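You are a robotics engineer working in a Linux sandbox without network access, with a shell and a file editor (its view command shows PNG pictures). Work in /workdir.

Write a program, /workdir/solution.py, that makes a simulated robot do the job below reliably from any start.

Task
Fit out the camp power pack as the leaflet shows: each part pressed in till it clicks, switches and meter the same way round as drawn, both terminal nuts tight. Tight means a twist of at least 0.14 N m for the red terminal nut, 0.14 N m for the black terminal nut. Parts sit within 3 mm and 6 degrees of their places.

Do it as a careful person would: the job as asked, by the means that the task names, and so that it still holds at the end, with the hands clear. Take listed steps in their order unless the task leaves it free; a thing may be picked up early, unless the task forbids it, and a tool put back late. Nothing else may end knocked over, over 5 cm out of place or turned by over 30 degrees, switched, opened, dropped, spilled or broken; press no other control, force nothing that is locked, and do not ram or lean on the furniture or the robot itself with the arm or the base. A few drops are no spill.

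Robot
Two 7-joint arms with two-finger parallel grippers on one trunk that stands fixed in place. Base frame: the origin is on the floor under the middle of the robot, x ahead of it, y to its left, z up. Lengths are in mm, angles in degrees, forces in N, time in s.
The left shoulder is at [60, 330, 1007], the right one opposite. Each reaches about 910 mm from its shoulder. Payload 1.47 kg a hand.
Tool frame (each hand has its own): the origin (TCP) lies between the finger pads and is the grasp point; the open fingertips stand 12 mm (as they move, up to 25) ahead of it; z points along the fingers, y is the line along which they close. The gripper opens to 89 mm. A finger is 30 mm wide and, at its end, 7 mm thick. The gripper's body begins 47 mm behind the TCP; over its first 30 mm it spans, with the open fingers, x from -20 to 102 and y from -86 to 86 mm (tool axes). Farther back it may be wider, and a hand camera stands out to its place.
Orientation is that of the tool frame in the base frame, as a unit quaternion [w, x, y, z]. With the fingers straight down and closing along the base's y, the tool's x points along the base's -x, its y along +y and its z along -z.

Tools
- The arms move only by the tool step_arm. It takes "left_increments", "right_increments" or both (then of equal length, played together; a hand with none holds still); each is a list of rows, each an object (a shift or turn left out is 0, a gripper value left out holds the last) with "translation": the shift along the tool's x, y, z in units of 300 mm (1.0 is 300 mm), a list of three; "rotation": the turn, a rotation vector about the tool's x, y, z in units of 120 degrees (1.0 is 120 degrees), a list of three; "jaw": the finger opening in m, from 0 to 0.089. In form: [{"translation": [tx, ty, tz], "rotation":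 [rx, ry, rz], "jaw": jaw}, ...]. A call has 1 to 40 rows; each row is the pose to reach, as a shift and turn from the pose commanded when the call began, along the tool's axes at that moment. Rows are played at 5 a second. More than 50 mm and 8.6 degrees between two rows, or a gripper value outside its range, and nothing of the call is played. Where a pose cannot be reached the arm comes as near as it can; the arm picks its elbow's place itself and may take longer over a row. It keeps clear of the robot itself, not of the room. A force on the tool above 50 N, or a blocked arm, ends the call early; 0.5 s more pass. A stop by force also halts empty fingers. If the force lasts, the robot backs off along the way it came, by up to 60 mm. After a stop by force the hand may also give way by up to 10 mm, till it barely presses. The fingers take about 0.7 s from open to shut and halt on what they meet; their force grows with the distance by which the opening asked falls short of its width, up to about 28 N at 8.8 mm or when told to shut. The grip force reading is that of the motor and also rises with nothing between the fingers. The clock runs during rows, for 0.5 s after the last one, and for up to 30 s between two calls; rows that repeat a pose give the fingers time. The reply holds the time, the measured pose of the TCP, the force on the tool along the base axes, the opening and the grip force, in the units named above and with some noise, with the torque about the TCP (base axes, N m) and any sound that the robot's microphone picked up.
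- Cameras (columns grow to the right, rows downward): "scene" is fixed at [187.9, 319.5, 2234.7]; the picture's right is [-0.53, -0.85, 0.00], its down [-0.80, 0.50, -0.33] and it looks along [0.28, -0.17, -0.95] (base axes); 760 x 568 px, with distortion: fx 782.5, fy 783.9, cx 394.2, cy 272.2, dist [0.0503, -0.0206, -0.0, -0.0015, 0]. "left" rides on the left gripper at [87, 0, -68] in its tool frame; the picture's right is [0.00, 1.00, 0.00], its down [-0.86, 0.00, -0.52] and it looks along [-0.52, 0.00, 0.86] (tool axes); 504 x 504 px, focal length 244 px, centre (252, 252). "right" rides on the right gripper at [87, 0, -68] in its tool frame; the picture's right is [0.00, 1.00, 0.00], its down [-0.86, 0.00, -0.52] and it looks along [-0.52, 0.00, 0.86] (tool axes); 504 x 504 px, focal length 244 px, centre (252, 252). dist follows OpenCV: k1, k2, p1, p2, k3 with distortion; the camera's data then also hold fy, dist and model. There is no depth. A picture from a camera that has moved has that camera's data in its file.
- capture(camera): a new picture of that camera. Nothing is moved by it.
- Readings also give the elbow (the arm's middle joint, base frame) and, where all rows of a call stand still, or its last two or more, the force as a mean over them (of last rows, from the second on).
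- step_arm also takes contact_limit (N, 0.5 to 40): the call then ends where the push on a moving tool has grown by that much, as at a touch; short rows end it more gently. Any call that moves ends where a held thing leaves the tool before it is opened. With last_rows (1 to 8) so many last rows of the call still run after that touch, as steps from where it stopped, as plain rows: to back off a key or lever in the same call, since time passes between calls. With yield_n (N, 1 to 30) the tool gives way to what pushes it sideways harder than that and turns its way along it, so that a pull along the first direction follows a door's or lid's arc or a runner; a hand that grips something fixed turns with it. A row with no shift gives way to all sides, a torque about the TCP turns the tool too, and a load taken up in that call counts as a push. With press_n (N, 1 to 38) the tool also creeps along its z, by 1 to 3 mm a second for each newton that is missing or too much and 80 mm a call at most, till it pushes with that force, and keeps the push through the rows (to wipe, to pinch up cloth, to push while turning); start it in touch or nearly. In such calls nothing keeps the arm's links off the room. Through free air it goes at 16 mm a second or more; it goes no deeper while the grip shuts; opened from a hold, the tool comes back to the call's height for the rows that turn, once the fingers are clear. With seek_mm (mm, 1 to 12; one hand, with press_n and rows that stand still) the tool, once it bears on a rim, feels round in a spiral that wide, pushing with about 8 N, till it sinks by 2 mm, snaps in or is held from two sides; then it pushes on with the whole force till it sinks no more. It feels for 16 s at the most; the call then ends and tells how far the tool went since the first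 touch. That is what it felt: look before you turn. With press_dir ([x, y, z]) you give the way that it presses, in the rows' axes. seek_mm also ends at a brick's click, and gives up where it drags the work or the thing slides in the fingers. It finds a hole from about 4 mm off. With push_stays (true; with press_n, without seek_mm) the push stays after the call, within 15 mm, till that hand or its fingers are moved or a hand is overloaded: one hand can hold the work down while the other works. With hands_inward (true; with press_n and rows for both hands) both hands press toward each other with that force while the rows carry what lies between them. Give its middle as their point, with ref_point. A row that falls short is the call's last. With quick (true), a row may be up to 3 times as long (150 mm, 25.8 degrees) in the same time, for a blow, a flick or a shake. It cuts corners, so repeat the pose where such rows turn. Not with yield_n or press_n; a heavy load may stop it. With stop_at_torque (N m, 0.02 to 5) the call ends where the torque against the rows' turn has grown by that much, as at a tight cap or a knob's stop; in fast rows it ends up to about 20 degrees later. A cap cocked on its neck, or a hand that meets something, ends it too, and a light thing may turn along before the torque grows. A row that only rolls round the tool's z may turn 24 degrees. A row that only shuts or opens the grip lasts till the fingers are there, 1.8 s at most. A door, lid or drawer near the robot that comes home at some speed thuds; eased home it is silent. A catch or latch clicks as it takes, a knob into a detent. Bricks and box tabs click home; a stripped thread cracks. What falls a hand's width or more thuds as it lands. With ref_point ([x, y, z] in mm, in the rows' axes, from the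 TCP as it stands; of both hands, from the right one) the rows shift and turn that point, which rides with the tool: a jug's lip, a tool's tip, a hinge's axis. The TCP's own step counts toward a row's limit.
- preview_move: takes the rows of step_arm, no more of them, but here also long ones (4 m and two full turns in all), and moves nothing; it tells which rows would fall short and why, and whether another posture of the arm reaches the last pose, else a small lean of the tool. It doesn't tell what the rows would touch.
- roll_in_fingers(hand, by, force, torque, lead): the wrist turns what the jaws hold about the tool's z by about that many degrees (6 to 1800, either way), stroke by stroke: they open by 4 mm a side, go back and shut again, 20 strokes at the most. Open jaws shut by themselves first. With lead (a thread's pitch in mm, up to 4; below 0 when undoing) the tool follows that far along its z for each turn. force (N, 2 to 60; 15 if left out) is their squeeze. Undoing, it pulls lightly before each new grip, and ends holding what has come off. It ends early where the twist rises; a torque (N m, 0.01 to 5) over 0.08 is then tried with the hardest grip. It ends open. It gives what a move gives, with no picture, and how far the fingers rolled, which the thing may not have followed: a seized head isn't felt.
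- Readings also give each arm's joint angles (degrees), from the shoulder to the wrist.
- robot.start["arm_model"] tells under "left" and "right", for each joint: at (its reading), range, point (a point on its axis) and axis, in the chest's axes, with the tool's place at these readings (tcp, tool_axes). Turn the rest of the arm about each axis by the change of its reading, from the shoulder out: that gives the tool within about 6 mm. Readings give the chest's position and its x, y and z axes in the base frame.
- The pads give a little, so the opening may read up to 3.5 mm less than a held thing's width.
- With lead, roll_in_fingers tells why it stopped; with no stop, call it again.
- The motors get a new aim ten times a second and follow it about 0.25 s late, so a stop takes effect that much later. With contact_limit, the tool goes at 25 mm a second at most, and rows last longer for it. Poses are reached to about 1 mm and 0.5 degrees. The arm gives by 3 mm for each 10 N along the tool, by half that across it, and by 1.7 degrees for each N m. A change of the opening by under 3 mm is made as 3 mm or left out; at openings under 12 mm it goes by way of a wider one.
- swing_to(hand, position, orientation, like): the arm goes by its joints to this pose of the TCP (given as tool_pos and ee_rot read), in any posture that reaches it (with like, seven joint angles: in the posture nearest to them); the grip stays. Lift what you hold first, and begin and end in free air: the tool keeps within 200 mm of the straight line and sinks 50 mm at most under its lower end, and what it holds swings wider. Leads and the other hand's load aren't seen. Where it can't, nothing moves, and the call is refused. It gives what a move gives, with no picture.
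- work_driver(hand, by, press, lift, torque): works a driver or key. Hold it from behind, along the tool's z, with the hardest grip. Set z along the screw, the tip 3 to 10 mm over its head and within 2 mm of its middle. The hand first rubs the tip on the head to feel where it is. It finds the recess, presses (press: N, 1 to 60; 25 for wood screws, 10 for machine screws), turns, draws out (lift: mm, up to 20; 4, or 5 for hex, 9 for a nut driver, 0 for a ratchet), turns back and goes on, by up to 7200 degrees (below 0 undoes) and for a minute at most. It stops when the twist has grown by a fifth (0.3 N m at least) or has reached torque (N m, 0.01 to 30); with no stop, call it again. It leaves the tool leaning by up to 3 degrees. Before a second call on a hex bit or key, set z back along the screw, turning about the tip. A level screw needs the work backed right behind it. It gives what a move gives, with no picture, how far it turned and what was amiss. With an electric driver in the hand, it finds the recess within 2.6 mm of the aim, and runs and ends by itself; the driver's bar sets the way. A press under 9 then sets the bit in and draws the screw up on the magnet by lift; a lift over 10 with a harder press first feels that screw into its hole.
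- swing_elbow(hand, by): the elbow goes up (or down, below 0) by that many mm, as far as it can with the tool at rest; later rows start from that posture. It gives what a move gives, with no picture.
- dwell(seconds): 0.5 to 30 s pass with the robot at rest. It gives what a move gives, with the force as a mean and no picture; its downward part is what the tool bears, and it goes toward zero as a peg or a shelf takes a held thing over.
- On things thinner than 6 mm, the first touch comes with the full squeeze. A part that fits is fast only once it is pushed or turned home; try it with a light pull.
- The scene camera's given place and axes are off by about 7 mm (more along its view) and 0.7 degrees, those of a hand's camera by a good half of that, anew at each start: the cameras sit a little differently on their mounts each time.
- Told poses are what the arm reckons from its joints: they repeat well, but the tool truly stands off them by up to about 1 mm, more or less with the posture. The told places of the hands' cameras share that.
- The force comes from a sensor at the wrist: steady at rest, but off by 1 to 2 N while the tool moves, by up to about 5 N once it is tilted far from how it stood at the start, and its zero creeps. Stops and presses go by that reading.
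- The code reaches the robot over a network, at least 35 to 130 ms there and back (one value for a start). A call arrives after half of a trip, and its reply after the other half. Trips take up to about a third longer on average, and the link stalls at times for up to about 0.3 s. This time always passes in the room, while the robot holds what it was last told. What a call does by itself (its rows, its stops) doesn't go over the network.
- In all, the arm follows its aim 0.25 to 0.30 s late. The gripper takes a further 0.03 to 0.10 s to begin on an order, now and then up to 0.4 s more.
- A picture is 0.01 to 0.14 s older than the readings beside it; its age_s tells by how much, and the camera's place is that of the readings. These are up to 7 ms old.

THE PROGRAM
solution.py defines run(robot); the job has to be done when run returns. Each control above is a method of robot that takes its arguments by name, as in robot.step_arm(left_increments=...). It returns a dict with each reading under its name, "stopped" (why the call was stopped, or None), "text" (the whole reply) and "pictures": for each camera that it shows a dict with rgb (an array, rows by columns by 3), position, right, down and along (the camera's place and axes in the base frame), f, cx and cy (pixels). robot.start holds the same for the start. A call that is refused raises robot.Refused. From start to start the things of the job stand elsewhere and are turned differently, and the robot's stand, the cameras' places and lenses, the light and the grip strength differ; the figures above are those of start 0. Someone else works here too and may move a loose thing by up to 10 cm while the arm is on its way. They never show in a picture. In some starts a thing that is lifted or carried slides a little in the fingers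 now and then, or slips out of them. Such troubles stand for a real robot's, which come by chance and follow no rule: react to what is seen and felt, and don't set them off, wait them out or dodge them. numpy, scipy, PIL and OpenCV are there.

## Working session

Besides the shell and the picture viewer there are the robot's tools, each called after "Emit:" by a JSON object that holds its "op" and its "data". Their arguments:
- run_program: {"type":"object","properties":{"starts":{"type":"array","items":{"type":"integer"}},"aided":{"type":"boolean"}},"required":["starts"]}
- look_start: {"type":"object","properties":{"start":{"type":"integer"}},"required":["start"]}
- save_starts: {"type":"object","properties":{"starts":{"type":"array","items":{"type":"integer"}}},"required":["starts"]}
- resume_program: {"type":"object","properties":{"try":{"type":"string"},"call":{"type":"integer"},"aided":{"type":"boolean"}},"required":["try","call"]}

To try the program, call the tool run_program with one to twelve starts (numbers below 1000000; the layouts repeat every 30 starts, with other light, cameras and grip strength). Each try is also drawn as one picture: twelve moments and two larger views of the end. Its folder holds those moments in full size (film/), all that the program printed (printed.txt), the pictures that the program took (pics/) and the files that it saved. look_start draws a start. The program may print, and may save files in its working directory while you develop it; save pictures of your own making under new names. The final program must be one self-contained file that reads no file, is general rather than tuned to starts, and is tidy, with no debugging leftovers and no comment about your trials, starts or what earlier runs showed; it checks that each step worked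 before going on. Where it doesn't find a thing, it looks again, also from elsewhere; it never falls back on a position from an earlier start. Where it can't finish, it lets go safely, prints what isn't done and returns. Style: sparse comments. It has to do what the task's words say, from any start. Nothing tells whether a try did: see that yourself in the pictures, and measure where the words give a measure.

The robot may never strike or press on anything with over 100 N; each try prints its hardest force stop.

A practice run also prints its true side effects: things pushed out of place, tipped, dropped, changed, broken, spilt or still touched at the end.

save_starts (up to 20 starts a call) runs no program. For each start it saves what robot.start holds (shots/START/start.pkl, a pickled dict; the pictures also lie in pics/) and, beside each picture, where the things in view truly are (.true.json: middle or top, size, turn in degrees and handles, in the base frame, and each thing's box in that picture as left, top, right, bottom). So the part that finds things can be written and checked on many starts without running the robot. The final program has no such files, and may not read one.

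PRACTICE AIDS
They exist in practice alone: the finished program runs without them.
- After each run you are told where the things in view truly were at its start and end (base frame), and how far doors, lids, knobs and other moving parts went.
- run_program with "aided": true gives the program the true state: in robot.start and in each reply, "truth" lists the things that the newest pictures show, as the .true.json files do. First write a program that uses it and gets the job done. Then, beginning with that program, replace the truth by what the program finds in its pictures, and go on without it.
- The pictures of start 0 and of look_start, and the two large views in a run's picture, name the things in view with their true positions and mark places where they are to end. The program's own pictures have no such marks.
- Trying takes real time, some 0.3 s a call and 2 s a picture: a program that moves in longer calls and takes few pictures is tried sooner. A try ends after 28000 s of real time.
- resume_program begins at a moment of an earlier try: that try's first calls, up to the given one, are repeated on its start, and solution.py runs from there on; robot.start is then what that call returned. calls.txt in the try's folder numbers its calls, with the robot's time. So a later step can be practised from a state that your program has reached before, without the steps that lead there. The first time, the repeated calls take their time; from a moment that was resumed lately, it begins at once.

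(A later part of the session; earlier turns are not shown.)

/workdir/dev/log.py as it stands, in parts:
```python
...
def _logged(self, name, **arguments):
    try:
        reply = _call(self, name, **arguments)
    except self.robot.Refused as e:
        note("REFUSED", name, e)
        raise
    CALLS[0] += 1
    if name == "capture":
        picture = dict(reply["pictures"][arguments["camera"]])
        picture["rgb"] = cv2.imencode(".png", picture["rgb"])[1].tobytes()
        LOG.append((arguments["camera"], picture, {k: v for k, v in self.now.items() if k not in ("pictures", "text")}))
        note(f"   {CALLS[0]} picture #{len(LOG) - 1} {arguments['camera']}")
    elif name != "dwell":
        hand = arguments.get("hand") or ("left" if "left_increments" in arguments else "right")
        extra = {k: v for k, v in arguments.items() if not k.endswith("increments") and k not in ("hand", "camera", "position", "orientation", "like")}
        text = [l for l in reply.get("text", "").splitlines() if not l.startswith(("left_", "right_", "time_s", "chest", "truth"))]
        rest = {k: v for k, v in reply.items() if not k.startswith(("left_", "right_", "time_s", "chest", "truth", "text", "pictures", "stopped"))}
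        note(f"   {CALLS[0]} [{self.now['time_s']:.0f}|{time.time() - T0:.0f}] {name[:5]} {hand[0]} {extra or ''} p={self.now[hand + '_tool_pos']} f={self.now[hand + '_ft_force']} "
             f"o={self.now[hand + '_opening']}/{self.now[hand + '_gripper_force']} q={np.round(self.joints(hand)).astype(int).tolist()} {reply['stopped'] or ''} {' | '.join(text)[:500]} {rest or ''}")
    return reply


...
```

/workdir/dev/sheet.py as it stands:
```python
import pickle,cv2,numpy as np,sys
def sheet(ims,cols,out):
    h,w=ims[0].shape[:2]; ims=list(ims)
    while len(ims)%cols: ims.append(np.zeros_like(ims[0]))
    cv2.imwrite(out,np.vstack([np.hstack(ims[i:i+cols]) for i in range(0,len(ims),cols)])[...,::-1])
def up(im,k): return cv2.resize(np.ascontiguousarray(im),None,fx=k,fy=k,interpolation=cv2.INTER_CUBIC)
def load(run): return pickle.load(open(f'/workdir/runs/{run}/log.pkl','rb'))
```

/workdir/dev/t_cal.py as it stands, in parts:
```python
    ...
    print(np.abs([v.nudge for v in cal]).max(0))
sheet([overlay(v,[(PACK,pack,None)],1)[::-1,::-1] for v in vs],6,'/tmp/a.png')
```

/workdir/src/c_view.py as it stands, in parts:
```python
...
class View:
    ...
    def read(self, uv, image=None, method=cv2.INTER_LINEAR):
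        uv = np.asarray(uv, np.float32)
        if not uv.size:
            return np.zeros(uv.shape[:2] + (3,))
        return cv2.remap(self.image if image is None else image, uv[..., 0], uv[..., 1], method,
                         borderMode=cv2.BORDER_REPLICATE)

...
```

```bash
cd /workdir; cat runs/009_start1/trace.txt | cut -c1-330
```

```text
   1 [4|3] swing l  p=[249.3, 610.2, 1059.7] f=[-0.3, 0.0, 0.3] o=88.7/0.1 q=[-55, -27, -1, 128, 0, 80, 0]   
PICK blue USB outlet 0 160.0 0.01548359259523522 [-15.81  28.28  -0.   111.11  -0.    40.6    6.18]
   2 [5|4] step_ r  p=[421.0, -192.1, 1040.0] f=[0.2, 0.2, 0.1] o=88.7/0.1 q=[82, -30, -49, 122, -23, 80, -138]  right joints allow a turn about the tool's z of: [330.0, -80.0] {"right joints allow a turn about the tool's z of": [330.0, -80.0]}
   3 [8|6] swing r  p=[582.3, -478.4, 853.1] f=[-0.1, 0.1, 0.1] o=88.7/0.0 q=[-15, 21, -1, 109, 0, 50, 6]   
   5 picture #0 right
refined (0.34479262151169343, 0.01765708227401313) 0.7863295851665165
   6 [11|9] step_ r  p=[581.2, -478.0, 809.0] f=[0.0, 0.1, 0.1] o=50.0/0.1 q=[-15, 25, -1, 111, 0, 44, 6]  right joints allow a turn about the tool's z of: [200.0, -220.0] {"right joints allow a turn about the tool's z of": [200.0, -220.0]}
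   7 [12|10] step_ r  p=[582.2, -478.3, 788.5] f=[0.0, 0.0, 0.0] o=50.0/0.0 q=[-15, 28, -1, 111, 1, 41, 5]  right joints allow a turn about the tool's z of: [200.0, -220.0] {"right joints allow a turn about the tool's z of": [200.0, -220.0]}
   8 [13|10] step_ r {'contact_limit': 6} p=[581.9, -478.7, 784.4] f=[0.1, -0.2, -0.1] o=50.0/0.0 q=[-15, 28, -1, 111, 0, 41, 6]  right joints allow a turn about the tool's z of: [200.0, -220.0] {"right joints allow a turn about the tool's z of": [200.0, -220.0]}
   9 [14|12] step_ r  p=[581.8, -478.8, 784.3] f=[0.3, -0.2, 0.2] o=35.9/28.0 q=[-15, 28, -1, 111, 0, 41, 6]  right joints allow a turn about the tool's z of: [200.0, -220.0] {"right joints allow a turn about the tool's z of": [200.0, -220.0]}
   10 [15|13] step_ r  p=[580.8, -478.3, 843.8] f=[0.0, 0.0, -0.3] o=35.9/27.8 q=[-15, 22, -1, 110, 0, 48, 6]  right joints allow a turn about the tool's z of: [200.0, -220.0] {"right joints allow a turn about the tool's z of": [200.0, -220.0]}
   12 picture #1 right
in hand [-0.17  0.21  0.16] [0.06 0.09 0.01] 0.8438335176977472
INSERT blue USB outlet 0.09443124919032035 [ 36.95  14.45  -0.02 113.82  -0.18  51.79  36.96]
   13 [18|16] step_ r  p=[581.9, -478.5, 910.4] f=[0.1, 0.0, 0.0] o=35.9/27.6 q=[-14, 17, -1, 105, 0, 58, 6]  right joints allow a turn about the tool's z of: [180.0, -190.0] {"right joints allow a turn about the tool's z of": [180.0, -190.0]}
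   14 [20|19] swing r  p=[473.5, -21.0, 909.6] f=[0.0, -0.2, -0.4] o=35.9/28.0 q=[36, 12, 0, 112, 0, 56, 37]   
   15 [22|21] step_ r  p=[472.9, -19.0, 879.8] f=[0.0, 0.0, -0.4] o=35.9/28.5 q=[36, 14, 1, 114, 0, 52, 37]  right joints allow a turn about the tool's z of: [140.0, -220.0] {"right joints allow a turn about the tool's z of": [140.0, -220.0]}
   17 picture #2 right
pack [ 0.47 -0.2   0.36] -89.88802900358284
in hand [-0.37  0.12 -0.3 ] [ 0.02  0.06 -0.  ] 0.5277330131141653
   18 [24|24] step_ r  p=[474.0, -20.4, 872.6] f=[0.1, -0.1, -0.4] o=35.9/27.8 q=[36, 15, 0, 114, 0, 51, 37]  right joints allow a turn about the tool's z of: [140.0, -220.0] {"right joints allow a turn about the tool's z of": [140.0, -220.0]}
off [-0.18 -0.19  3.01]
   19 [26|28] step_ r {'contact_limit': 5} p=[473.7, -19.7, 853.7] f=[-0.5, -0.1, 0.3] o=35.9/28.3 q=[36, 17, 1, 115, 0, 48, 37] stopped in row 11 (right hand): the force on the tool changed by as much as was asked; the commanded pose now lies on the row's line, as far along as the tool got right joints allow a turn about the to
depth -15.89
   20 [28|30] step_ r {'press_n': 10, 'press_dir': [-1.999996000008001e-06, -0.0019999960000080005, 0.9999980000040002]} p=[473.8, -19.4, 853.5] f=[-4.1, -3.2, 9.3] o=35.9/28.0 q=[36, 17, 1, 115, 0, 48, 37]  right joints allow a turn about the tool's z of: [180.0, -250.0] {"right joints allow a turn about the tool's z of": [180.
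depth 10 -16.09
   21 [30|33] step_ r {'press_n': 15, 'press_dir': [-1.999996000008001e-06, -0.0019999960000080005, 0.9999980000040002]} p=[473.8, -19.5, 853.4] f=[-6.1, -3.2, 14.1] o=35.9/27.7 q=[36, 17, 1, 115, 0, 48, 37]  right joints allow a turn about the tool's z of: [180.0, -250.0] {"right joints allow a turn about the tool's z of": [180
depth 15 -16.19
   22 [32|35] step_ r {'press_n': 20, 'press_dir': [-0.0019999960000080005, 1.999996000008001e-06, 0.9999980000040002]} p=[473.1, -19.8, 852.4] f=[-8.7, -6.7, 20.1] o=35.9/27.6 q=[36, 17, 1, 115, 0, 48, 37]  right joints allow a turn about the tool's z of: [180.0, -250.0] | heard: snap {"right joints allow a turn about the tool'
depth 20 -17.19
   23 [34|38] step_ r {'press_n': 25, 'press_dir': [-0.0020039879760721446, -0.0019959880240718562, 0.9999960000240001]} p=[473.1, -19.8, 852.4] f=[-10.4, -7.9, 23.8] o=35.9/27.8 q=[36, 17, 1, 115, 0, 48, 37]  right joints allow a turn about the tool's z of: [180.0, -250.0] {"right joints allow a turn about the tool's z of": [18
depth 25 -17.19
   24 [35|40] step_ r {'press_n': 30, 'press_dir': [-0.0020039879760721446, -0.0019959880240718562, 0.9999960000240001]} p=[473.1, -19.8, 852.3] f=[-12.7, -9.6, 29.4] o=35.9/27.8 q=[36, 17, 1, 115, 0, 48, 38]  right joints allow a turn about the tool's z of: [180.0, -250.0] {"right joints allow a turn about the tool's z of": [18
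depth 30 -17.29
   25 [37|44] step_ r {'press_n': 36, 'press_dir': [-0.002007981928162647, -0.0039959640363236735, 0.9999900000899993]} p=[475.0, -19.4, 849.6] f=[-10.7, -13.6, 35.1] o=35.9/27.3 q=[36, 18, 1, 115, 0, 48, 37]  right joints allow a turn about the tool's z of: [180.0, -250.0] | heard: pop {"right joints allow a turn about the tool
depth 36 -19.99
   27 picture #3 right
   28 [40|48] step_ r  p=[475.0, -19.7, 851.1] f=[0.0, -0.1, 0.0] o=47.7/0.1 q=[36, 17, 1, 115, 0, 48, 37]  right joints allow a turn about the tool's z of: [170.0, -250.0] | stops so far: 1, the hardest at 50 N {"right joints allow a turn about the tool's z of": [170.0, -250.0], 'stops so far': '1, the hardest at 50 N'}
   29 [41|49] step_ r  p=[475.7, -19.3, 898.8] f=[0.0, -0.1, -0.4] o=47.7/0.1 q=[36, 13, 1, 112, 0, 55, 37]  right joints allow a turn about the tool's z of: [140.0, -220.0] | stops so far: 1, the hardest at 50 N {"right joints allow a turn about the tool's z of": [140.0, -220.0], 'stops so far': '1, the hardest at 50 N'}
   31 picture #4 right
   32 [44|52] swing r  p=[249.3, -610.0, 1060.8] f=[-0.1, -0.3, 0.0] o=47.7/0.0 q=[-56, -28, 0, 128, 0, 80, 0]  stops so far: 1, the hardest at 50 N {'stops so far': '1, the hardest at 50 N'}
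PICK red fuse 0 64.45312500001805 0.3162802840852611 [ 24.47   4.41   0.   151.49   0.    24.1  102.47]
   33 [45|53] step_ l  p=[249.6, 610.0, 1059.7] f=[0.2, 0.0, 0.1] o=88.7/0.0 q=[-55, -27, -1, 128, 0, 80, 0]  left joints allow a turn about the tool's z of: [250.0, -240.0] | stops so far: 1, the hardest at 50 N {"left joints allow a turn about the tool's z of": [250.0, -240.0], 'stops so far': '1, the hardest at 50 N'}
   34 [48|56] swing l  p=[388.9, 180.1, 836.9] f=[0.3, 0.0, -0.2] o=88.7/0.0 q=[25, -8, 0, 149, 0, 38, 102]  stops so far: 1, the hardest at 50 N {'stops so far': '1, the hardest at 50 N'}
   36 picture #5 left
refined (1.107265752409004, 0.5152854084879458) 0.7963810943073468
   37 [50|58] step_ l  p=[387.8, 180.1, 792.6] f=[0.0, -0.1, 0.1] o=42.8/0.1 q=[25, -1, 0, 151, 0, 29, 102]  left joints allow a turn about the tool's z of: [270.0, -70.0] | stops so far: 1, the hardest at 50 N {"left joints allow a turn about the tool's z of": [270.0, -70.0], 'stops so far': '1, the hardest at 50 N'}
   38 [52|59] step_ l  p=[387.9, 180.0, 772.1] f=[-0.1, 0.3, 0.1] o=42.8/0.1 q=[25, 3, 0, 152, 0, 25, 102]  left joints allow a turn about the tool's z of: [280.0, -70.0] | stops so far: 1, the hardest at 50 N {"left joints allow a turn about the tool's z of": [280.0, -70.0], 'stops so far': '1, the hardest at 50 N'}
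   39 [52|60] step_ l {'contact_limit': 6} p=[387.7, 179.3, 767.5] f=[-0.1, 0.0, 0.2] o=42.8/0.0 q=[25, 4, 0, 152, 0, 24, 102]  left joints allow a turn about the tool's z of: [280.0, -70.0] | stops so far: 1, the hardest at 50 N {"left joints allow a turn about the tool's z of": [280.0, -70.0], 'stops so far': '1, the hardest a
   40 [54|61] step_ l  p=[387.6, 179.4, 767.4] f=[-0.2, 0.0, 0.2] o=28.9/28.2 q=[25, 4, 0, 152, 0, 24, 102]  left joints allow a turn about the tool's z of: [280.0, -70.0] | stops so far: 1, the hardest at 50 N {"left joints allow a turn about the tool's z of": [280.0, -70.0], 'stops so far': '1, the hardest at 50 N'}
   41 [55|63] step_ l  p=[387.3, 179.3, 827.5] f=[-0.1, -0.1, -0.1] o=28.9/27.9 q=[24, -7, 0, 150, 0, 36, 102]  left joints allow a turn about the tool's z of: [280.0, -70.0] | stops so far: 1, the hardest at 50 N {"left joints allow a turn about the tool's z of": [280.0, -70.0], 'stops so far': '1, the hardest at 50 N'}
   43 picture #6 left
in hand [-0.06 -0.31  1.07] [ 0.   -0.37  0.07] 0.8356716082316364
apart 29.0 [-1.  0.  0.] -14.90178062842076
apart 29.0 [ 1. -0.  0.] 5.50842280949713
apart 9.00000000004556 [-0. -1.  0.] 4.30932532911558
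apart 9.00000000004556 [0. 1. 0.] 4.309325329115211
HANDOVER (np.float64(1.5607640443909916), 9.00000000004556, {'left': array([  30.23,    0.8 ,    0.34,  123.07,   53.69,   59.94, -109.52]), 'right': array([ 44.41, -33.4 , -14.97, 155.91,  45.58,  27.87,  13.42])})
   44 [57|67] step_ l  p=[387.3, 179.3, 872.6] f=[-0.1, -0.1, -0.1] o=28.9/28.1 q=[24, -13, 0, 148, 0, 45, 102]  left joints allow a turn about the tool's z of: [320.0, -80.0] | stops so far: 1, the hardest at 50 N {"left joints allow a turn about the tool's z of": [320.0, -80.0], 'stops so far': '1, the hardest at 50 N'}
   45 [62|72] swing l  p=[404.6, -38.1, 980.8] f=[0.1, -0.5, 0.1] o=28.9/28.2 q=[31, 1, -1, 123, 54, 60, -110]  stops so far: 1, the hardest at 50 N {'stops so far': '1, the hardest at 50 N'}
   46 [63|74] step_ r  p=[249.8, -610.1, 1060.6] f=[0.0, 0.2, -0.2] o=87.6/0.1 q=[-55, -28, 0, 128, 0, 80, 0]  right joints allow a turn about the tool's z of: [240.0, -250.0] | stops so far: 1, the hardest at 50 N {"right joints allow a turn about the tool's z of": [240.0, -250.0], 'stops so far': '1, the hardest at 50 N'}
   47 [66|78] swing r  p=[370.2, -133.3, 1049.3] f=[-0.4, -0.6, 0.0] o=87.6/0.0 q=[30, -45, -12, 155, 36, 45, 19]  stops so far: 1, the hardest at 50 N {'stops so far': '1, the hardest at 50 N'}
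   49 picture #7 left
in hand [ 0.77 -0.01  1.22] [ 0.03 -0.71 -0.03] 0.46238661082003835
   51 picture #8 right
seen by the taker [-0.09  0.97  1.38] (1.6924447795799387, 0.464707184467939)
   52 [69|83] step_ r  p=[380.7, -102.3, 1012.5] f=[-0.5, -0.7, 0.2] o=22.4/0.0 q=[37, -38, -12, 157, 45, 34, 14]  right joints allow a turn about the tool's z of: [170.0, -270.0] | stops so far: 1, the hardest at 50 N {"right joints allow a turn about the tool's z of": [170.0, -270.0], 'stops so far': '1, the hardest at 50 N'}
   53 [71|85] step_ r {'contact_limit': 5} p=[387.9, -85.9, 995.2] f=[-0.4, -0.8, 0.0] o=22.4/0.1 q=[41, -33, -13, 156, 50, 29, 10]  right joints allow a turn about the tool's z of: [180.0, -270.0] | stops so far: 1, the hardest at 50 N {"right joints allow a turn about the tool's z of": [180.0, -270.0], 'stops so far': '1, the 
short by [ 0.56  0.1  -0.17] (0.5897020902906298, 0.27052762016326093) giver [-0.1  0.   0.1]
   55 picture #9 right
   56 [73|88] step_ r  p=[387.6, -85.1, 995.3] f=[-0.2, 2.0, 1.7] o=9.1/27.9 q=[41, -33, -13, 156, 50, 29, 10]  right joints allow a turn about the tool's z of: [180.0, -270.0] | stops so far: 1, the hardest at 50 N {"right joints allow a turn about the tool's z of": [180.0, -270.0], 'stops so far': '1, the hardest at 50 N'}
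forces [-0.4 -2.9 -1.7] [-0.2  2.   1.7]
   57 [74|89] step_ l  p=[403.9, -38.2, 980.9] f=[0.0, -0.4, 0.0] o=44.8/0.1 q=[31, 1, 0, 123, 54, 60, -110]  left joints allow a turn about the tool's z of: [60.0, -280.0] | stops so far: 1, the hardest at 50 N {"left joints allow a turn about the tool's z of": [60.0, -280.0], 'stops so far': '1, the hardest at 50 N'}
   58 [76|91] step_ l  p=[421.1, 8.8, 1030.3] f=[-0.3, -0.6, 0.0] o=44.8/0.0 q=[27, -3, -4, 120, 49, 70, -108]  left joints allow a turn about the tool's z of: [60.0, -280.0] | stops so far: 1, the hardest at 50 N {"left joints allow a turn about the tool's z of": [60.0, -280.0], 'stops so far': '1, the hardest at 50 N'}
   60 picture #10 right
in hand [-0.67  0.01 -0.43] [-0.    0.33  0.01] 0.25290171144105417
   61 [80|96] swing l  p=[249.4, 610.4, 1060.2] f=[0.0, -0.2, 0.1] o=44.8/0.1 q=[-56, -28, 0, 128, 0, 80, 0]  stops so far: 1, the hardest at 50 N {'stops so far': '1, the hardest at 50 N'}
INSERT red fuse 0.1213905401635487 [ 45.15  -5.74  -0.05 137.89   0.99  47.95  44.14]
   62 [82|99] swing r  p=[343.7, -41.7, 930.1] f=[0.0, -0.1, 0.1] o=8.7/28.4 q=[43, -10, 2, 134, 2, 56, 44]  stops so far: 1, the hardest at 50 N {'stops so far': '1, the hardest at 50 N'}
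   63 [83|100] step_ r  p=[343.3, -42.3, 884.6] f=[0.0, 0.1, -0.1] o=8.7/28.1 q=[42, -6, 3, 138, 1, 48, 44]  right joints allow a turn about the tool's z of: [130.0, -220.0] | stops so far: 1, the hardest at 50 N {"right joints allow a turn about the tool's z of": [130.0, -220.0], 'stops so far': '1, the hardest at 50 N'}
   65 picture #11 right
pack [ 0.49 -0.18  0.23] -89.90765048791566
in hand [-0.03  0.    0.03] [ 0.   -0.71  0.  ] 0.06628893377747422
   66 [85|104] step_ r  p=[344.4, -41.9, 877.3] f=[0.1, 0.0, 0.2] o=8.7/28.2 q=[42, -5, 3, 139, 1, 46, 44]  right joints allow a turn about the tool's z of: [130.0, -220.0] | stops so far: 1, the hardest at 50 N {"right joints allow a turn about the tool's z of": [130.0, -220.0], 'stops so far': '1, the hardest at 50 N'}
off [-0.37  0.62  2.59]
   67 [87|107] step_ r {'contact_limit': 5} p=[343.3, -42.9, 863.2] f=[0.2, -0.7, 0.7] o=9.1/27.7 q=[42, -4, 3, 140, 1, 44, 44] stopped in row 8 (right hand): the force on the tool changed by as much as was asked; the commanded pose now lies on the row's line, as far along as the tool got right joints allow a turn about the tool
depth -11.51
   68 [89|109] step_ r {'press_n': 10, 'press_dir': [-2.3999400014999625e-05, 0.007999800004999875, 0.99996800079998]} p=[343.2, -42.7, 862.6] f=[-2.9, -3.6, 9.1] o=9.1/28.3 q=[42, -4, 3, 140, 0, 44, 45]  right joints allow a turn about the tool's z of: [130.0, -220.0] | stops so far: 1, the hardest at 50 N {"right joints allow 
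depth 10 -12.1
   69 [90|112] step_ r {'press_n': 15, 'press_dir': [-1.1999844002027975e-05, 0.003999948000675991, 0.9999920001039986]} p=[343.2, -42.5, 862.3] f=[-4.8, -7.0, 15.2] o=9.1/28.3 q=[42, -3, 3, 140, 0, 44, 45]  right joints allow a turn about the tool's z of: [130.0, -220.0] | stops so far: 1, the hardest at 50 N {"right joints all
depth 15 -12.39
   70 [92|116] step_ r {'press_n': 20, 'press_dir': [0.001999980000199998, 5.999940000599995e-06, 0.9999980000199999]} p=[343.4, -42.7, 861.8] f=[-6.8, -9.0, 20.6] o=9.1/28.7 q=[42, -3, 3, 140, 0, 44, 45]  right joints allow a turn about the tool's z of: [130.0, -220.0] | stops so far: 1, the hardest at 50 N {"right joints allow
depth 20 -12.89
   71 [94|118] step_ r {'press_n': 25, 'press_dir': [0.001993978066241272, 0.0020059779342427243, 0.9999960000439999]} p=[343.4, -42.7, 861.7] f=[-8.5, -10.8, 24.8] o=9.1/27.6 q=[42, -3, 3, 140, 0, 44, 45]  right joints allow a turn about the tool's z of: [130.0, -220.0] | stops so far: 1, the hardest at 50 N {"right joints allo
< truncated lines 96-280 >
...ft joints allow a turn about the tool's z of: [180.0, -240.0] | stops so far: 1, the hardest at 50 N {"left joints all
depth 10 -0.65
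   215 [267|364] step_ l {'press_n': 15, 'press_dir': [-0.00991060648950674, 0.007057856216184858, 0.9999259805328801]} p=[342.8, -164.1, 872.4] f=[-3.3, 9.0, 14.9] o=8.0/28.6 q=[58, 24, 3, 101, -2, 54, -29]  left joints allow a turn about the tool's z of: [180.0, -240.0] | stops so far: 1, the hardest at 50 N {"left joints allo
depth 15 -0.65
   216 [268|368] step_ l {'press_n': 20, 'press_dir': [-0.007070010887696904, 0.004235214207945023, 0.9999660383766347]} p=[343.0, -164.0, 872.5] f=[-4.7, 11.5, 19.7] o=8.0/27.7 q=[58, 24, 3, 101, -2, 54, -29]  left joints allow a turn about the tool's z of: [180.0, -240.0] | stops so far: 1, the hardest at 50 N {"left joints al
depth 20 -0.55
   217 [270|372] step_ l {'press_n': 25, 'press_dir': [-0.007070010887696904, 0.004235214207945023, 0.9999660383766347]} p=[343.3, -163.7, 872.2] f=[-4.8, 13.5, 24.2] o=8.0/28.2 q=[58, 24, 3, 101, -2, 54, -29]  left joints allow a turn about the tool's z of: [180.0, -240.0] | stops so far: 1, the hardest at 50 N {"left joints al
depth 25 -0.85
   218 [272|376] step_ l {'press_n': 30, 'press_dir': [-0.00991060648950674, 0.007057856216184858, 0.9999259805328801]} p=[343.4, -163.6, 872.0] f=[-6.3, 15.9, 29.3] o=8.0/28.1 q=[58, 24, 3, 101, -2, 54, -29]  left joints allow a turn about the tool's z of: [180.0, -240.0] | stops so far: 1, the hardest at 50 N {"left joints all
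depth 30 -1.05
   219 [274|380] step_ l {'press_n': 36, 'press_dir': [-0.008498243536293582, 0.008474237198620437, 0.9999279809869805]} p=[343.7, -165.8, 870.3] f=[-6.7, 15.9, 34.2] o=8.0/27.6 q=[58, 24, 3, 101, -2, 54, -29]  left joints allow a turn about the tool's z of: [180.0, -240.0] | stops so far: 1, the hardest at 50 N {"left joints al
depth 36 -2.75
   221 picture #39 left
   222 [276|386] step_ l  p=[344.3, -166.2, 870.0] f=[-0.3, 0.0, 0.2] o=19.9/0.0 q=[58, 24, 3, 101, -2, 54, -29]  left joints allow a turn about the tool's z of: [180.0, -240.0] | stops so far: 1, the hardest at 50 N {"left joints allow a turn about the tool's z of": [180.0, -240.0], 'stops so far': '1, the hardest at 50 N'}
   223 [278|387] step_ l  p=[341.3, -165.0, 897.4] f=[-0.4, 0.1, 0.0] o=19.9/0.0 q=[57, 22, 4, 100, -2, 57, -28]  left joints allow a turn about the tool's z of: [180.0, -240.0] | stops so far: 1, the hardest at 50 N {"left joints allow a turn about the tool's z of": [180.0, -240.0], 'stops so far': '1, the hardest at 50 N'}
   225 picture #40 left
PICK clear cover 0 311.111111111111 0.17650257601748875 [ 13.21  10.91   0.   140.54   0.    28.55 -70.58]
   226 [280|390] step_ l  p=[341.5, -165.3, 897.7] f=[-0.3, 0.1, 0.0] o=87.6/0.2 q=[57, 22, 4, 100, -2, 57, -28]  left joints allow a turn about the tool's z of: [180.0, -240.0] | stops so far: 1, the hardest at 50 N {"left joints allow a turn about the tool's z of": [180.0, -240.0], 'stops so far': '1, the hardest at 50 N'}
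   227 [282|391] swing l  p=[463.3, 236.0, 844.1] f=[-0.4, -0.1, 0.2] o=87.6/0.0 q=[16, 1, -3, 139, 0, 41, -71]  stops so far: 1, the hardest at 50 N {'stops so far': '1, the hardest at 50 N'}
   229 picture #41 left
refined (3.0811855187713566, 0.11483499749215485) 0.44902628120088106
   230 [284|394] step_ l  p=[465.5, 238.0, 799.2] f=[-0.3, -0.1, 0.2] o=55.7/0.0 q=[16, 7, -3, 140, 1, 33, -72]  left joints allow a turn about the tool's z of: [100.0, -250.0] | stops so far: 1, the hardest at 50 N {"left joints allow a turn about the tool's z of": [100.0, -250.0], 'stops so far': '1, the hardest at 50 N'}
   231 [286|394] step_ l  p=[466.1, 236.4, 779.4] f=[-0.2, 0.3, 0.0] o=55.7/0.0 q=[16, 10, -3, 140, 1, 30, -71]  left joints allow a turn about the tool's z of: [110.0, -290.0] | stops so far: 1, the hardest at 50 N {"left joints allow a turn about the tool's z of": [110.0, -290.0], 'stops so far': '1, the hardest at 50 N'}
   232 [286|395] step_ l {'contact_limit': 6} p=[466.1, 237.7, 774.1] f=[-0.2, 0.3, 0.0] o=55.7/0.0 q=[16, 11, -3, 140, 2, 28, -72]  left joints allow a turn about the tool's z of: [110.0, -290.0] | stops so far: 1, the hardest at 50 N {"left joints allow a turn about the tool's z of": [110.0, -290.0], 'stops so far': '1, the ha
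   233 [288|397] step_ l  p=[466.1, 237.7, 774.2] f=[-1.0, 0.1, 2.6] o=43.1/28.1 q=[16, 11, -3, 140, 2, 28, -72]  left joints allow a turn about the tool's z of: [110.0, -290.0] | stops so far: 1, the hardest at 50 N {"left joints allow a turn about the tool's z of": [110.0, -290.0], 'stops so far': '1, the hardest at 50 N'}
   234 [289|398] step_ l  p=[464.6, 237.8, 833.6] f=[-0.4, 0.2, -0.4] o=43.1/27.6 q=[15, 2, -3, 139, 0, 39, -72]  left joints allow a turn about the tool's z of: [100.0, -240.0] | stops so far: 1, the hardest at 50 N {"left joints allow a turn about the tool's z of": [100.0, -240.0], 'stops so far': '1, the hardest at 50 N'}
   236 picture #42 left
in hand [ 0.26 -0.1  -2.23] [-0.06 -0.36  0.03] 0.43655388335063017
INSERT clear cover 0.10594299733632156 [ 49.03   0.07   0.   133.95   0.28  45.21 -41.15]
   237 [291|402] step_ l  p=[465.0, 237.4, 902.1] f=[-0.5, 0.0, -0.4] o=43.1/27.4 q=[15, -6, -2, 135, 0, 51, -71]  left joints allow a turn about the tool's z of: [100.0, -250.0] | stops so far: 1, the hardest at 50 N {"left joints allow a turn about the tool's z of": [100.0, -250.0], 'stops so far': '1, the hardest at 50 N'}
   238 [294|405] swing l  p=[343.6, 4.1, 901.6] f=[-0.3, 0.1, -0.3] o=43.1/28.0 q=[49, -3, 0, 132, 0, 50, -42]  stops so far: 1, the hardest at 50 N {'stops so far': '1, the hardest at 50 N'}
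   239 [295|407] step_ l  p=[342.7, 2.0, 872.6] f=[-0.1, 0.0, -0.3] o=43.1/27.4 q=[49, 0, 0, 134, 0, 45, -41]  left joints allow a turn about the tool's z of: [130.0, -210.0] | stops so far: 1, the hardest at 50 N {"left joints allow a turn about the tool's z of": [130.0, -210.0], 'stops so far': '1, the hardest at 50 N'}
   241 picture #43 left
pack [-0.37  0.21  0.1 ] -89.94454992526043
in hand [ 0.2   0.14 -1.43] [ 0.03 -0.28 -0.16] 0.5311060851830935
   242 [297|411] step_ l  p=[342.6, 3.4, 864.2] f=[-0.5, 0.7, 1.6] o=43.1/27.8 q=[49, 1, 0, 134, 0, 44, -41]  left joints allow a turn about the tool's z of: [130.0, -210.0] | stops so far: 1, the hardest at 50 N {"left joints allow a turn about the tool's z of": [130.0, -210.0], 'stops so far': '1, the hardest at 50 N'}
off [0.09 0.19 8.56]
   243 [298|413] step_ l {'contact_limit': 5} p=[342.8, 3.0, 863.9] f=[0.1, 0.5, -0.2] o=43.1/28.2 q=[49, 1, 0, 134, 0, 44, -41] stopped in row 3 (left hand): the force on the tool changed by as much as was asked; the commanded pose now lies on the row's line, as far along as the tool got left joints allow a turn about the tool'
depth 8.26
   244 [300|417] step_ l {'press_n': 10, 'press_dir': [-0.008486393162871931, 0.0028287977209573104, 0.9999599887168181]} p=[343.6, 1.9, 861.5] f=[-3.7, 3.7, 11.1] o=42.8/27.4 q=[48, 1, 0, 135, 1, 43, -42]  left joints allow a turn about the tool's z of: [130.0, -210.0] | stops so far: 1, the hardest at 50 N {"left joints allow 
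depth 10 5.87
   245 [302|421] step_ l {'press_n': 15, 'press_dir': [-0.025451461398750236, 0.0028643895569797524, 0.9996719553859327]} p=[343.6, 1.7, 861.3] f=[-4.4, 3.7, 14.9] o=42.8/27.6 q=[48, 1, 0, 135, 1, 43, -42]  left joints allow a turn about the tool's z of: [130.0, -210.0] | stops so far: 1, the hardest at 50 N {"left joints allow 
depth 15 5.67
   246 [304|426] step_ l {'press_n': 20, 'press_dir': [-0.02404167837679165, 0.0042426491253161735, 0.9997019543990231]} p=[343.6, 1.7, 861.1] f=[-4.0, 3.1, 16.7] o=42.8/27.7 q=[48, 1, 0, 135, 1, 43, -42]  left joints allow a turn about the tool's z of: [130.0, -210.0] | stops so far: 1, the hardest at 50 N {"left joints allow a
depth 20 5.47
   247 [305|431] step_ l {'press_n': 25, 'press_dir': [-0.02404167837679165, 0.0042426491253161735, 0.9997019543990231]} p=[343.6, 1.6, 861.0] f=[-6.0, 6.0, 23.8] o=42.8/27.6 q=[48, 1, 0, 135, 1, 43, -42]  left joints allow a turn about the tool's z of: [130.0, -210.0] | stops so far: 1, the hardest at 50 N {"left joints allow a
depth 25 5.37
   248 [307|436] step_ l {'press_n': 30, 'press_dir': [-0.02404167837679165, 0.0042426491253161735, 0.9997019543990231]} p=[343.7, 1.8, 861.0] f=[-8.0, 8.6, 28.5] o=42.8/28.5 q=[48, 1, 1, 135, 1, 43, -42]  left joints allow a turn about the tool's z of: [130.0, -210.0] | stops so far: 1, the hardest at 50 N {"left joints allow a
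depth 30 5.37
   249 [309|441] step_ l {'press_n': 36, 'press_dir': [-0.025455360107534197, 0.0056567466905631525, 0.9996599551140751]} p=[343.7, 1.1, 858.4] f=[-10.0, 10.1, 34.5] o=42.8/27.6 q=[48, 2, 1, 135, 1, 42, -42]  left joints allow a turn about the tool's z of: [130.0, -210.0] | stops so far: 1, the hardest at 50 N {"left joints allo
depth 36 2.77
   251 picture #44 left
   252 [312|447] step_ l  p=[344.5, 1.5, 858.3] f=[-0.3, 0.3, -0.1] o=55.3/0.1 q=[48, 2, 1, 135, 1, 42, -42]  left joints allow a turn about the tool's z of: [130.0, -210.0] | stops so far: 1, the hardest at 50 N {"left joints allow a turn about the tool's z of": [130.0, -210.0], 'stops so far': '1, the hardest at 50 N'}
   253 [313|448] step_ l  p=[342.1, 2.6, 891.6] f=[-0.2, 0.3, 0.1] o=55.3/0.2 q=[48, -2, 1, 133, 1, 48, -42]  left joints allow a turn about the tool's z of: [130.0, -210.0] | stops so far: 1, the hardest at 50 N {"left joints allow a turn about the tool's z of": [130.0, -210.0], 'stops so far': '1, the hardest at 50 N'}
   255 picture #45 left
   256 [317|452] swing l  p=[249.3, 609.8, 1060.1] f=[-0.3, 0.3, 0.2] o=55.3/0.0 q=[-55, -28, -1, 128, 0, 80, 0]  stops so far: 1, the hardest at 50 N {'stops so far': '1, the hardest at 50 N'}
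PICK black nut 20 218.559135550438 0.6515775169261466 [-31.7   -9.14   0.07 163.69  -0.77  45.44  -1.  ]
   257 [318|454] step_ r  p=[250.1, -610.2, 1060.3] f=[-0.1, -0.1, -0.1] o=87.6/0.1 q=[-55, -27, -1, 128, -1, 80, 1]  right joints allow a turn about the tool's z of: [240.0, -250.0] | stops so far: 1, the hardest at 50 N {"right joints allow a turn about the tool's z of": [240.0, -250.0], 'stops so far': '1, the hardest at 50 N
   258 [320|455] swing r  p=[258.4, -452.6, 836.5] f=[0.5, 0.0, 0.2] o=87.6/0.0 q=[-32, -17, 1, 156, 0, 61, -1]  stops so far: 1, the hardest at 50 N {'stops so far': '1, the hardest at 50 N'}
   260 picture #46 right
refined (9.372285802267974, 0.4812659363210587) 0.7479310750973384
   261 [322|457] step_ r  p=[252.8, -446.8, 794.3] f=[0.2, 0.0, -0.3] o=42.0/0.1 q=[-32, -11, 1, 160, 0, 51, -1]  right joints allow a turn about the tool's z of: [180.0, -180.0] | stops so far: 1, the hardest at 50 N {"right joints allow a turn about the tool's z of": [180.0, -180.0], 'stops so far': '1, the hardest at 50 N'}
   262 [323|458] step_ r  p=[248.6, -442.5, 775.1] f=[0.1, 0.0, -0.4] o=42.0/0.1 q=[-31, -8, 1, 161, -1, 47, -1]  right joints allow a turn about the tool's z of: [180.0, -180.0] | stops so far: 1, the hardest at 50 N {"right joints allow a turn about the tool's z of": [180.0, -180.0], 'stops so far': '1, the hardest at 50 N'}
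   263 [324|459] step_ r {'contact_limit': 6} p=[246.4, -442.9, 770.9] f=[0.1, -0.2, -0.2] o=42.0/0.1 q=[-32, -8, 1, 162, 0, 45, -1]  right joints allow a turn about the tool's z of: [180.0, -180.0] | stops so far: 1, the hardest at 50 N {"right joints allow a turn about the tool's z of": [180.0, -180.0], 'stops so far': '1, the
   264 [325|460] step_ r  p=[246.5, -442.9, 771.0] f=[0.0, -0.1, 0.1] o=27.6/27.6 q=[-32, -8, 1, 162, 0, 45, -1]  right joints allow a turn about the tool's z of: [180.0, -180.0] | stops so far: 1, the hardest at 50 N {"right joints allow a turn about the tool's z of": [180.0, -180.0], 'stops so far': '1, the hardest at 50 N'}
   265 [326|462] step_ r  p=[263.8, -452.0, 828.0] f=[0.4, -0.1, -0.6] o=27.6/28.1 q=[-31, -15, 0, 156, 0, 59, -1]  right joints allow a turn about the tool's z of: [180.0, -180.0] | stops so far: 1, the hardest at 50 N {"right joints allow a turn about the tool's z of": [180.0, -180.0], 'stops so far': '1, the hardest at 50 N'}
   267 picture #47 right
in hand [-0.4   0.01 -0.07] [-0.    0.19  0.  ] 0.5665048628592124
INSERT black nut 0.023112948616535935 [ 18.47  14.58   0.13 111.07   1.39  74.3    3.06]
   268 [328|465] step_ r  p=[263.4, -452.1, 912.2] f=[0.5, -0.3, -0.7] o=27.6/28.2 q=[-31, -26, 0, 149, 0, 76, -1]  right joints allow a turn about the tool's z of: [250.0, -250.0] | stops so far: 1, the hardest at 50 N {"right joints allow a turn about the tool's z of": [250.0, -250.0], 'stops so far': '1, the hardest at 50 N'}
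   269 [331|468] swing r  p=[470.4, -186.9, 913.3] f=[0.1, 0.1, -0.3] o=27.2/28.0 q=[17, 12, 1, 109, 1, 79, 3]  stops so far: 1, the hardest at 50 N {'stops so far': '1, the hardest at 50 N'}
   270 [333|470] step_ r  p=[470.9, -185.3, 882.3] f=[0.2, 0.3, -0.1] o=27.2/27.2 q=[17, 15, 2, 111, 1, 74, 3]  right joints allow a turn about the tool's z of: [180.0, -180.0] | stops so far: 1, the hardest at 50 N {"right joints allow a turn about the tool's z of": [180.0, -180.0], 'stops so far': '1, the hardest at 50 N'}
   272 picture #48 right
pack [ 0.81 -0.04  0.52] -89.91345574607602
in hand [ 0.25  0.01 -0.11] [ 0.01 -0.4  -0.  ] 0.4763502322828002
   273 [334|473] step_ r  p=[471.5, -186.6, 877.1] f=[0.4, 0.3, -0.3] o=27.2/28.0 q=[17, 15, 1, 112, 1, 73, 4]  right joints allow a turn about the tool's z of: [180.0, -180.0] | stops so far: 1, the hardest at 50 N {"right joints allow a turn about the tool's z of": [180.0, -180.0], 'stops so far': '1, the hardest at 50 N'}
off [ 0.03 -0.65 20.94]
   274 [336|476] step_ r {'contact_limit': 5} p=[470.2, -185.5, 871.2] f=[-0.1, 0.2, 0.2] o=27.2/28.1 q=[17, 15, 2, 112, 1, 72, 4] stopped in row 5 (right hand): the force on the tool changed by as much as was asked; the commanded pose now lies on the row's line, as far along as the tool got right joints allow a turn about the t
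depth 15.06
   275 [356|501] roll_ r {'by': 1800, 'force': 20, 'torque': 0.22, 'lead': 1.25} p=[473.6, -182.9, 869.8] f=[0.4, 0.2, 0.1] o=0.0/15.5 q=[14, 16, 6, 112, 0, 72, -16] the grip shut on nothing stops so far: 1, the hardest at 50 N | fingers rolled: 160.0 | strokes: 2 | stopped: the grip shut on nothing {'stops so far': '1, the hard
depth 14.0 [-0.03, 0.05, 0.0]
   276 [357|503] step_ r  p=[473.1, -183.7, 919.7] f=[0.3, 0.2, -0.1] o=0.0/15.8 q=[14, 12, 6, 108, 1, 79, -16]  right joints allow a turn about the tool's z of: [190.0, -160.0] | stops so far: 1, the hardest at 50 N {"right joints allow a turn about the tool's z of": [190.0, -160.0], 'stops so far': '1, the hardest at 50 N'}
   278 picture #49 right
```

```bash
cd /workdir; cat > dev/tr.sh <<'E'
#!/bin/bash
# compact trace: tr.sh RUN FROM TO
sed -n "${2:-1},${3:-\$}p" /workdir/runs/$1/trace.txt | sed -E "s/ \{[\"'](left|right|stops|fingers).*$//; s/(left|right) joints allow[^]]*\]//; s/\| stops so far[^|]*//; s/stops so far[^|]*//; s/, 'press_dir'[^]]*\]//; s/ q=\[[^]]*\]//; s/\(.* hand\): the force on the tool changed.*got/TOUCH/; s/'//g; s/step_ //; s/^ +//" | cut -c1-170
E
chmod +x dev/tr.sh; dev/tr.sh 009_start1 96 280 | grep -v "picture\|apart\|swing\|^refined\|^pack" | awk '/press_n|depth|INSERT|HANDOVER|short|forces|seen|in hand|off|TOUCH|stopped|heard/' | cut -c1-150
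python - <<'E'
s=open('/workdir/dev/log.py').read()
s=s.replace('''if k not in ("hand", "camera", "position", "orientation", "like")''','XX').replace('''("hand", "camera", "position", "orientation", "like")''','''("hand", "camera", "position", "orientation", "like", "press_dir")''')
s=s.replace('''("left_", "right_", "time_s", "chest", "truth"))]''','''("left", "right", "time_s", "chest", "truth", "stop"))]''')
s=s.replace(''' {rest or ''}"''','"').replace("""{reply['stopped'] or ''}""","""{'TOUCH' if 'as much as was asked' in (reply['stopped'] or '') else reply['stopped'] or ''}""").replace("{name[:5]} ","{'' if name == 'step_arm' else name[:5]} ")
open('/workdir/dev/log.py','w').write(s)
E
cd dev; cat > pics.py <<'E'
import sys,pickle,cv2,numpy as np
from sheet import *
L=load(sys.argv[1]); idx=[int(a) for a in sys.argv[2].split(',')] if ',' in sys.argv[2] or ':' not in sys.argv[2] else list(range(*[int(a) for a in sys.argv[2].split(':')]))
crop=len(sys.argv)>4
ims=[]
for i in idx:
    if i>=len(L): continue
    im=cv2.imdecode(np.frombuffer(L[i][1]['rgb'],np.uint8),1)
    if crop: im=up(im[170:422,126:378],1.5)
    im=np.ascontiguousarray(im[::-1,::-1]); cv2.putText(im,str(i),(4,20),0,.7,(0,255,255),2); ims.append(im)
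sheet(ims,int(sys.argv[3]),'/tmp/a.png')
E
python pics.py 009_start1 2,4,7,8,9,11,13,17,20,22,31,36,37,40,43,45,48,49 6 c
```

```text
72 [96|121] r {press_n: 30} p=[343.4, -42.7, 861.6] f=[-9.9, -12.4, 29.5] o=9.1/27.6   
depth 30 -13.1
73 [97|125] r {press_n: 36} p=[343.5, -42.8, 861.6] f=[-12.1, -14.7, 35.5] o=9.1/28.0   
depth 36 -13.1
in hand [ 0.38 -0.   -0.27] [ 0.02 -2.08 -0.  ] 0.8831816175062381
HANDOVER (np.float64(1.3450369806480111), 24.000000000150813,
in hand [-0.06 -0.    0.44] [ 0.03  1.56 -0.01] 0.8844031193230001
seen by the taker [-0.3   1.   -0.39] (1.112078724938975, 0.6002646647195398)
short by [ 0.21 -0.18 -0.66] (0.7170632173033754, 0.24543316129865303) giver [ 0.2  0.1 -0.1]
forces [ 0.2 -0.8 -0.6] [-0.5 -0.3  0.2]
in hand [-0.45  0.02  0.19] [ 0.06  3.36 -0.01] 0.6358808338556647
INSERT green switch 0.12775867275551198 [ 41.23   9.31   0.2  119.99   2.54  53.58  39.82]
in hand [ 0.04 -0.1   0.39] [-0.06 -1.9  -0.03] 0.3261292233875988
off [-0.    0.86  2.37]
115 [145|186] r {contact_limit: 5} p=[412.4, -9.3, 870.0] f=[-0.2, -0.1, -0.1] o=23.9/27.6 stopped in row 4 TOUCH
depth -1.44
116 [147|189] r {press_n: 10} p=[412.5, -9.2, 869.9] f=[-4.0, -3.8, 9.7] o=23.9/27.5   
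depth 10 -1.54
117 [148|191] r {press_n: 15} p=[412.4, -9.2, 869.9] f=[-6.3, -5.9, 15.5] o=23.9/28.1   
depth 15 -1.54
118 [150|194] r {press_n: 20} p=[412.4, -9.2, 869.9] f=[-7.7, -6.9, 19.5] o=23.9/27.6   
depth 20 -1.54
119 [152|197] r {press_n: 25} p=[412.4, -9.2, 869.9] f=[-10.0, -9.3, 24.9] o=23.9/28.2   
depth 25 -1.54
120 [154|200] r {press_n: 30} p=[412.4, -9.2, 869.8] f=[-11.8, -10.6, 28.9] o=23.9/27.6   
depth 30 -1.64
121 [155|203] r {press_n: 36} p=[413.0, -9.3, 868.1] f=[-13.6, -12.7, 35.0] o=23.9/28.2   
depth 36 -3.34
in hand [-1.28 -0.06  0.47] [-0.01 -1.57 -0.03] 0.5209699374489076
HANDOVER (np.float64(1.5488802337050396), 28.0,
in hand [-0.44  0.01 -0.13] [-0.02  2.35  0.03] 0.3132312683430416
seen by the taker [ 1.24 -1.12  0.38] (1.7148897910748444, 0.140659868855977)
short by [-0.18 -0.37 -0.35] (0.5406094546081996, 0.283214684845123) giver [0. 0. 0.]
forces [ 0.  -0.6  1.9] [ 0.1  0.2 -2.6]
in hand [0.49 0.05 0.28] [-0.01 -1.45 -0.  ] 0.7880567361447002
INSERT grey relay 0.10264269283696552 [ 54.06  29.15   0.25  91.04   1.1   58.48 -36.16]
in hand [0.02 0.02 0.61] [ 0.02 -1.94 -0.02] 0.5260152135536244
off [ 0.72 -0.13  3.83]
163 [201|264] l {contact_limit: 5} p=[411.0, -161.3, 876.9] f=[0.2, 0.5, 0.1] o=27.9/27.7 stopped in row 5 TOUCH
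depth -1.18
164 [203|268] l {press_n: 10} p=[411.4, -161.0, 876.6] f=[-1.8, 5.8, 9.5] o=27.9/27.7   
depth 10 -1.47
165 [205|272] l {press_n: 15} p=[411.4, -161.0, 876.5] f=[-3.7, 8.6, 15.5] o=27.9/27.9   
depth 15 -1.58
166 [206|276] l {press_n: 20} p=[411.6, -161.0, 876.0] f=[-4.7, 10.4, 19.6] o=27.9/28.2   
depth 20 -2.07
167 [208|281] l {press_n: 25} p=[411.6, -161.0, 876.0] f=[-7.7, 14.0, 26.2] o=27.9/28.3   
depth 25 -2.07
168 [210|285] l {press_n: 30} p=[411.6, -161.2, 875.8] f=[-9.2, 15.7, 30.3] o=27.9/27.7   
depth 30 -2.27
169 [212|290] l {press_n: 36} p=[411.6, -162.8, 872.8] f=[-9.4, 14.5, 33.9] o=27.9/27.8   
depth 36 -5.24
in hand [0.06 0.02 0.15] [0.   0.95 0.  ] 0.7008197102860837
HANDOVER (np.float64(1.8450933475647135), 7.6,
in hand [-1.45  0.18 -0.06] [-0.   -1.51  0.04] 0.6074197392247349
seen by the taker [-0.34 -0.47  1.84] (1.9340591816983814, 0.6018277012922487)
short by [-0.81  0.36  0.48] (1.0061696036828307, 0.33016134047813317) giver [0. 0. 0.]
forces [-0.9 -0.9  0. ] [ 0.5  0.4 -0.5]
in hand [-0.67  0.   -0.47] [ 0.    0.72 -0.  ] 0.25778812794153366
INSERT red key 0.08190922039545737 [ 60.75  24.1   -0.16  98.77  -0.84  57.95 -29.04]
in hand [-0.86  0.   -1.49] [-0.   -1.61  0.  ] 0.3042242079020863
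off [-0.24  0.46  3.65]
213 [263|357] l {contact_limit: 5} p=[342.4, -164.3, 872.8] f=[-0.1, 0.3, 0.1] o=8.0/28.5 stopped in row 4 TOUCH
depth -0.25
214 [265|360] l {press_n: 10} p=[342.7, -164.1, 872.4] f=[-2.0, 6.5, 10.0] o=8.0/27.7   
depth 10 -0.65
```

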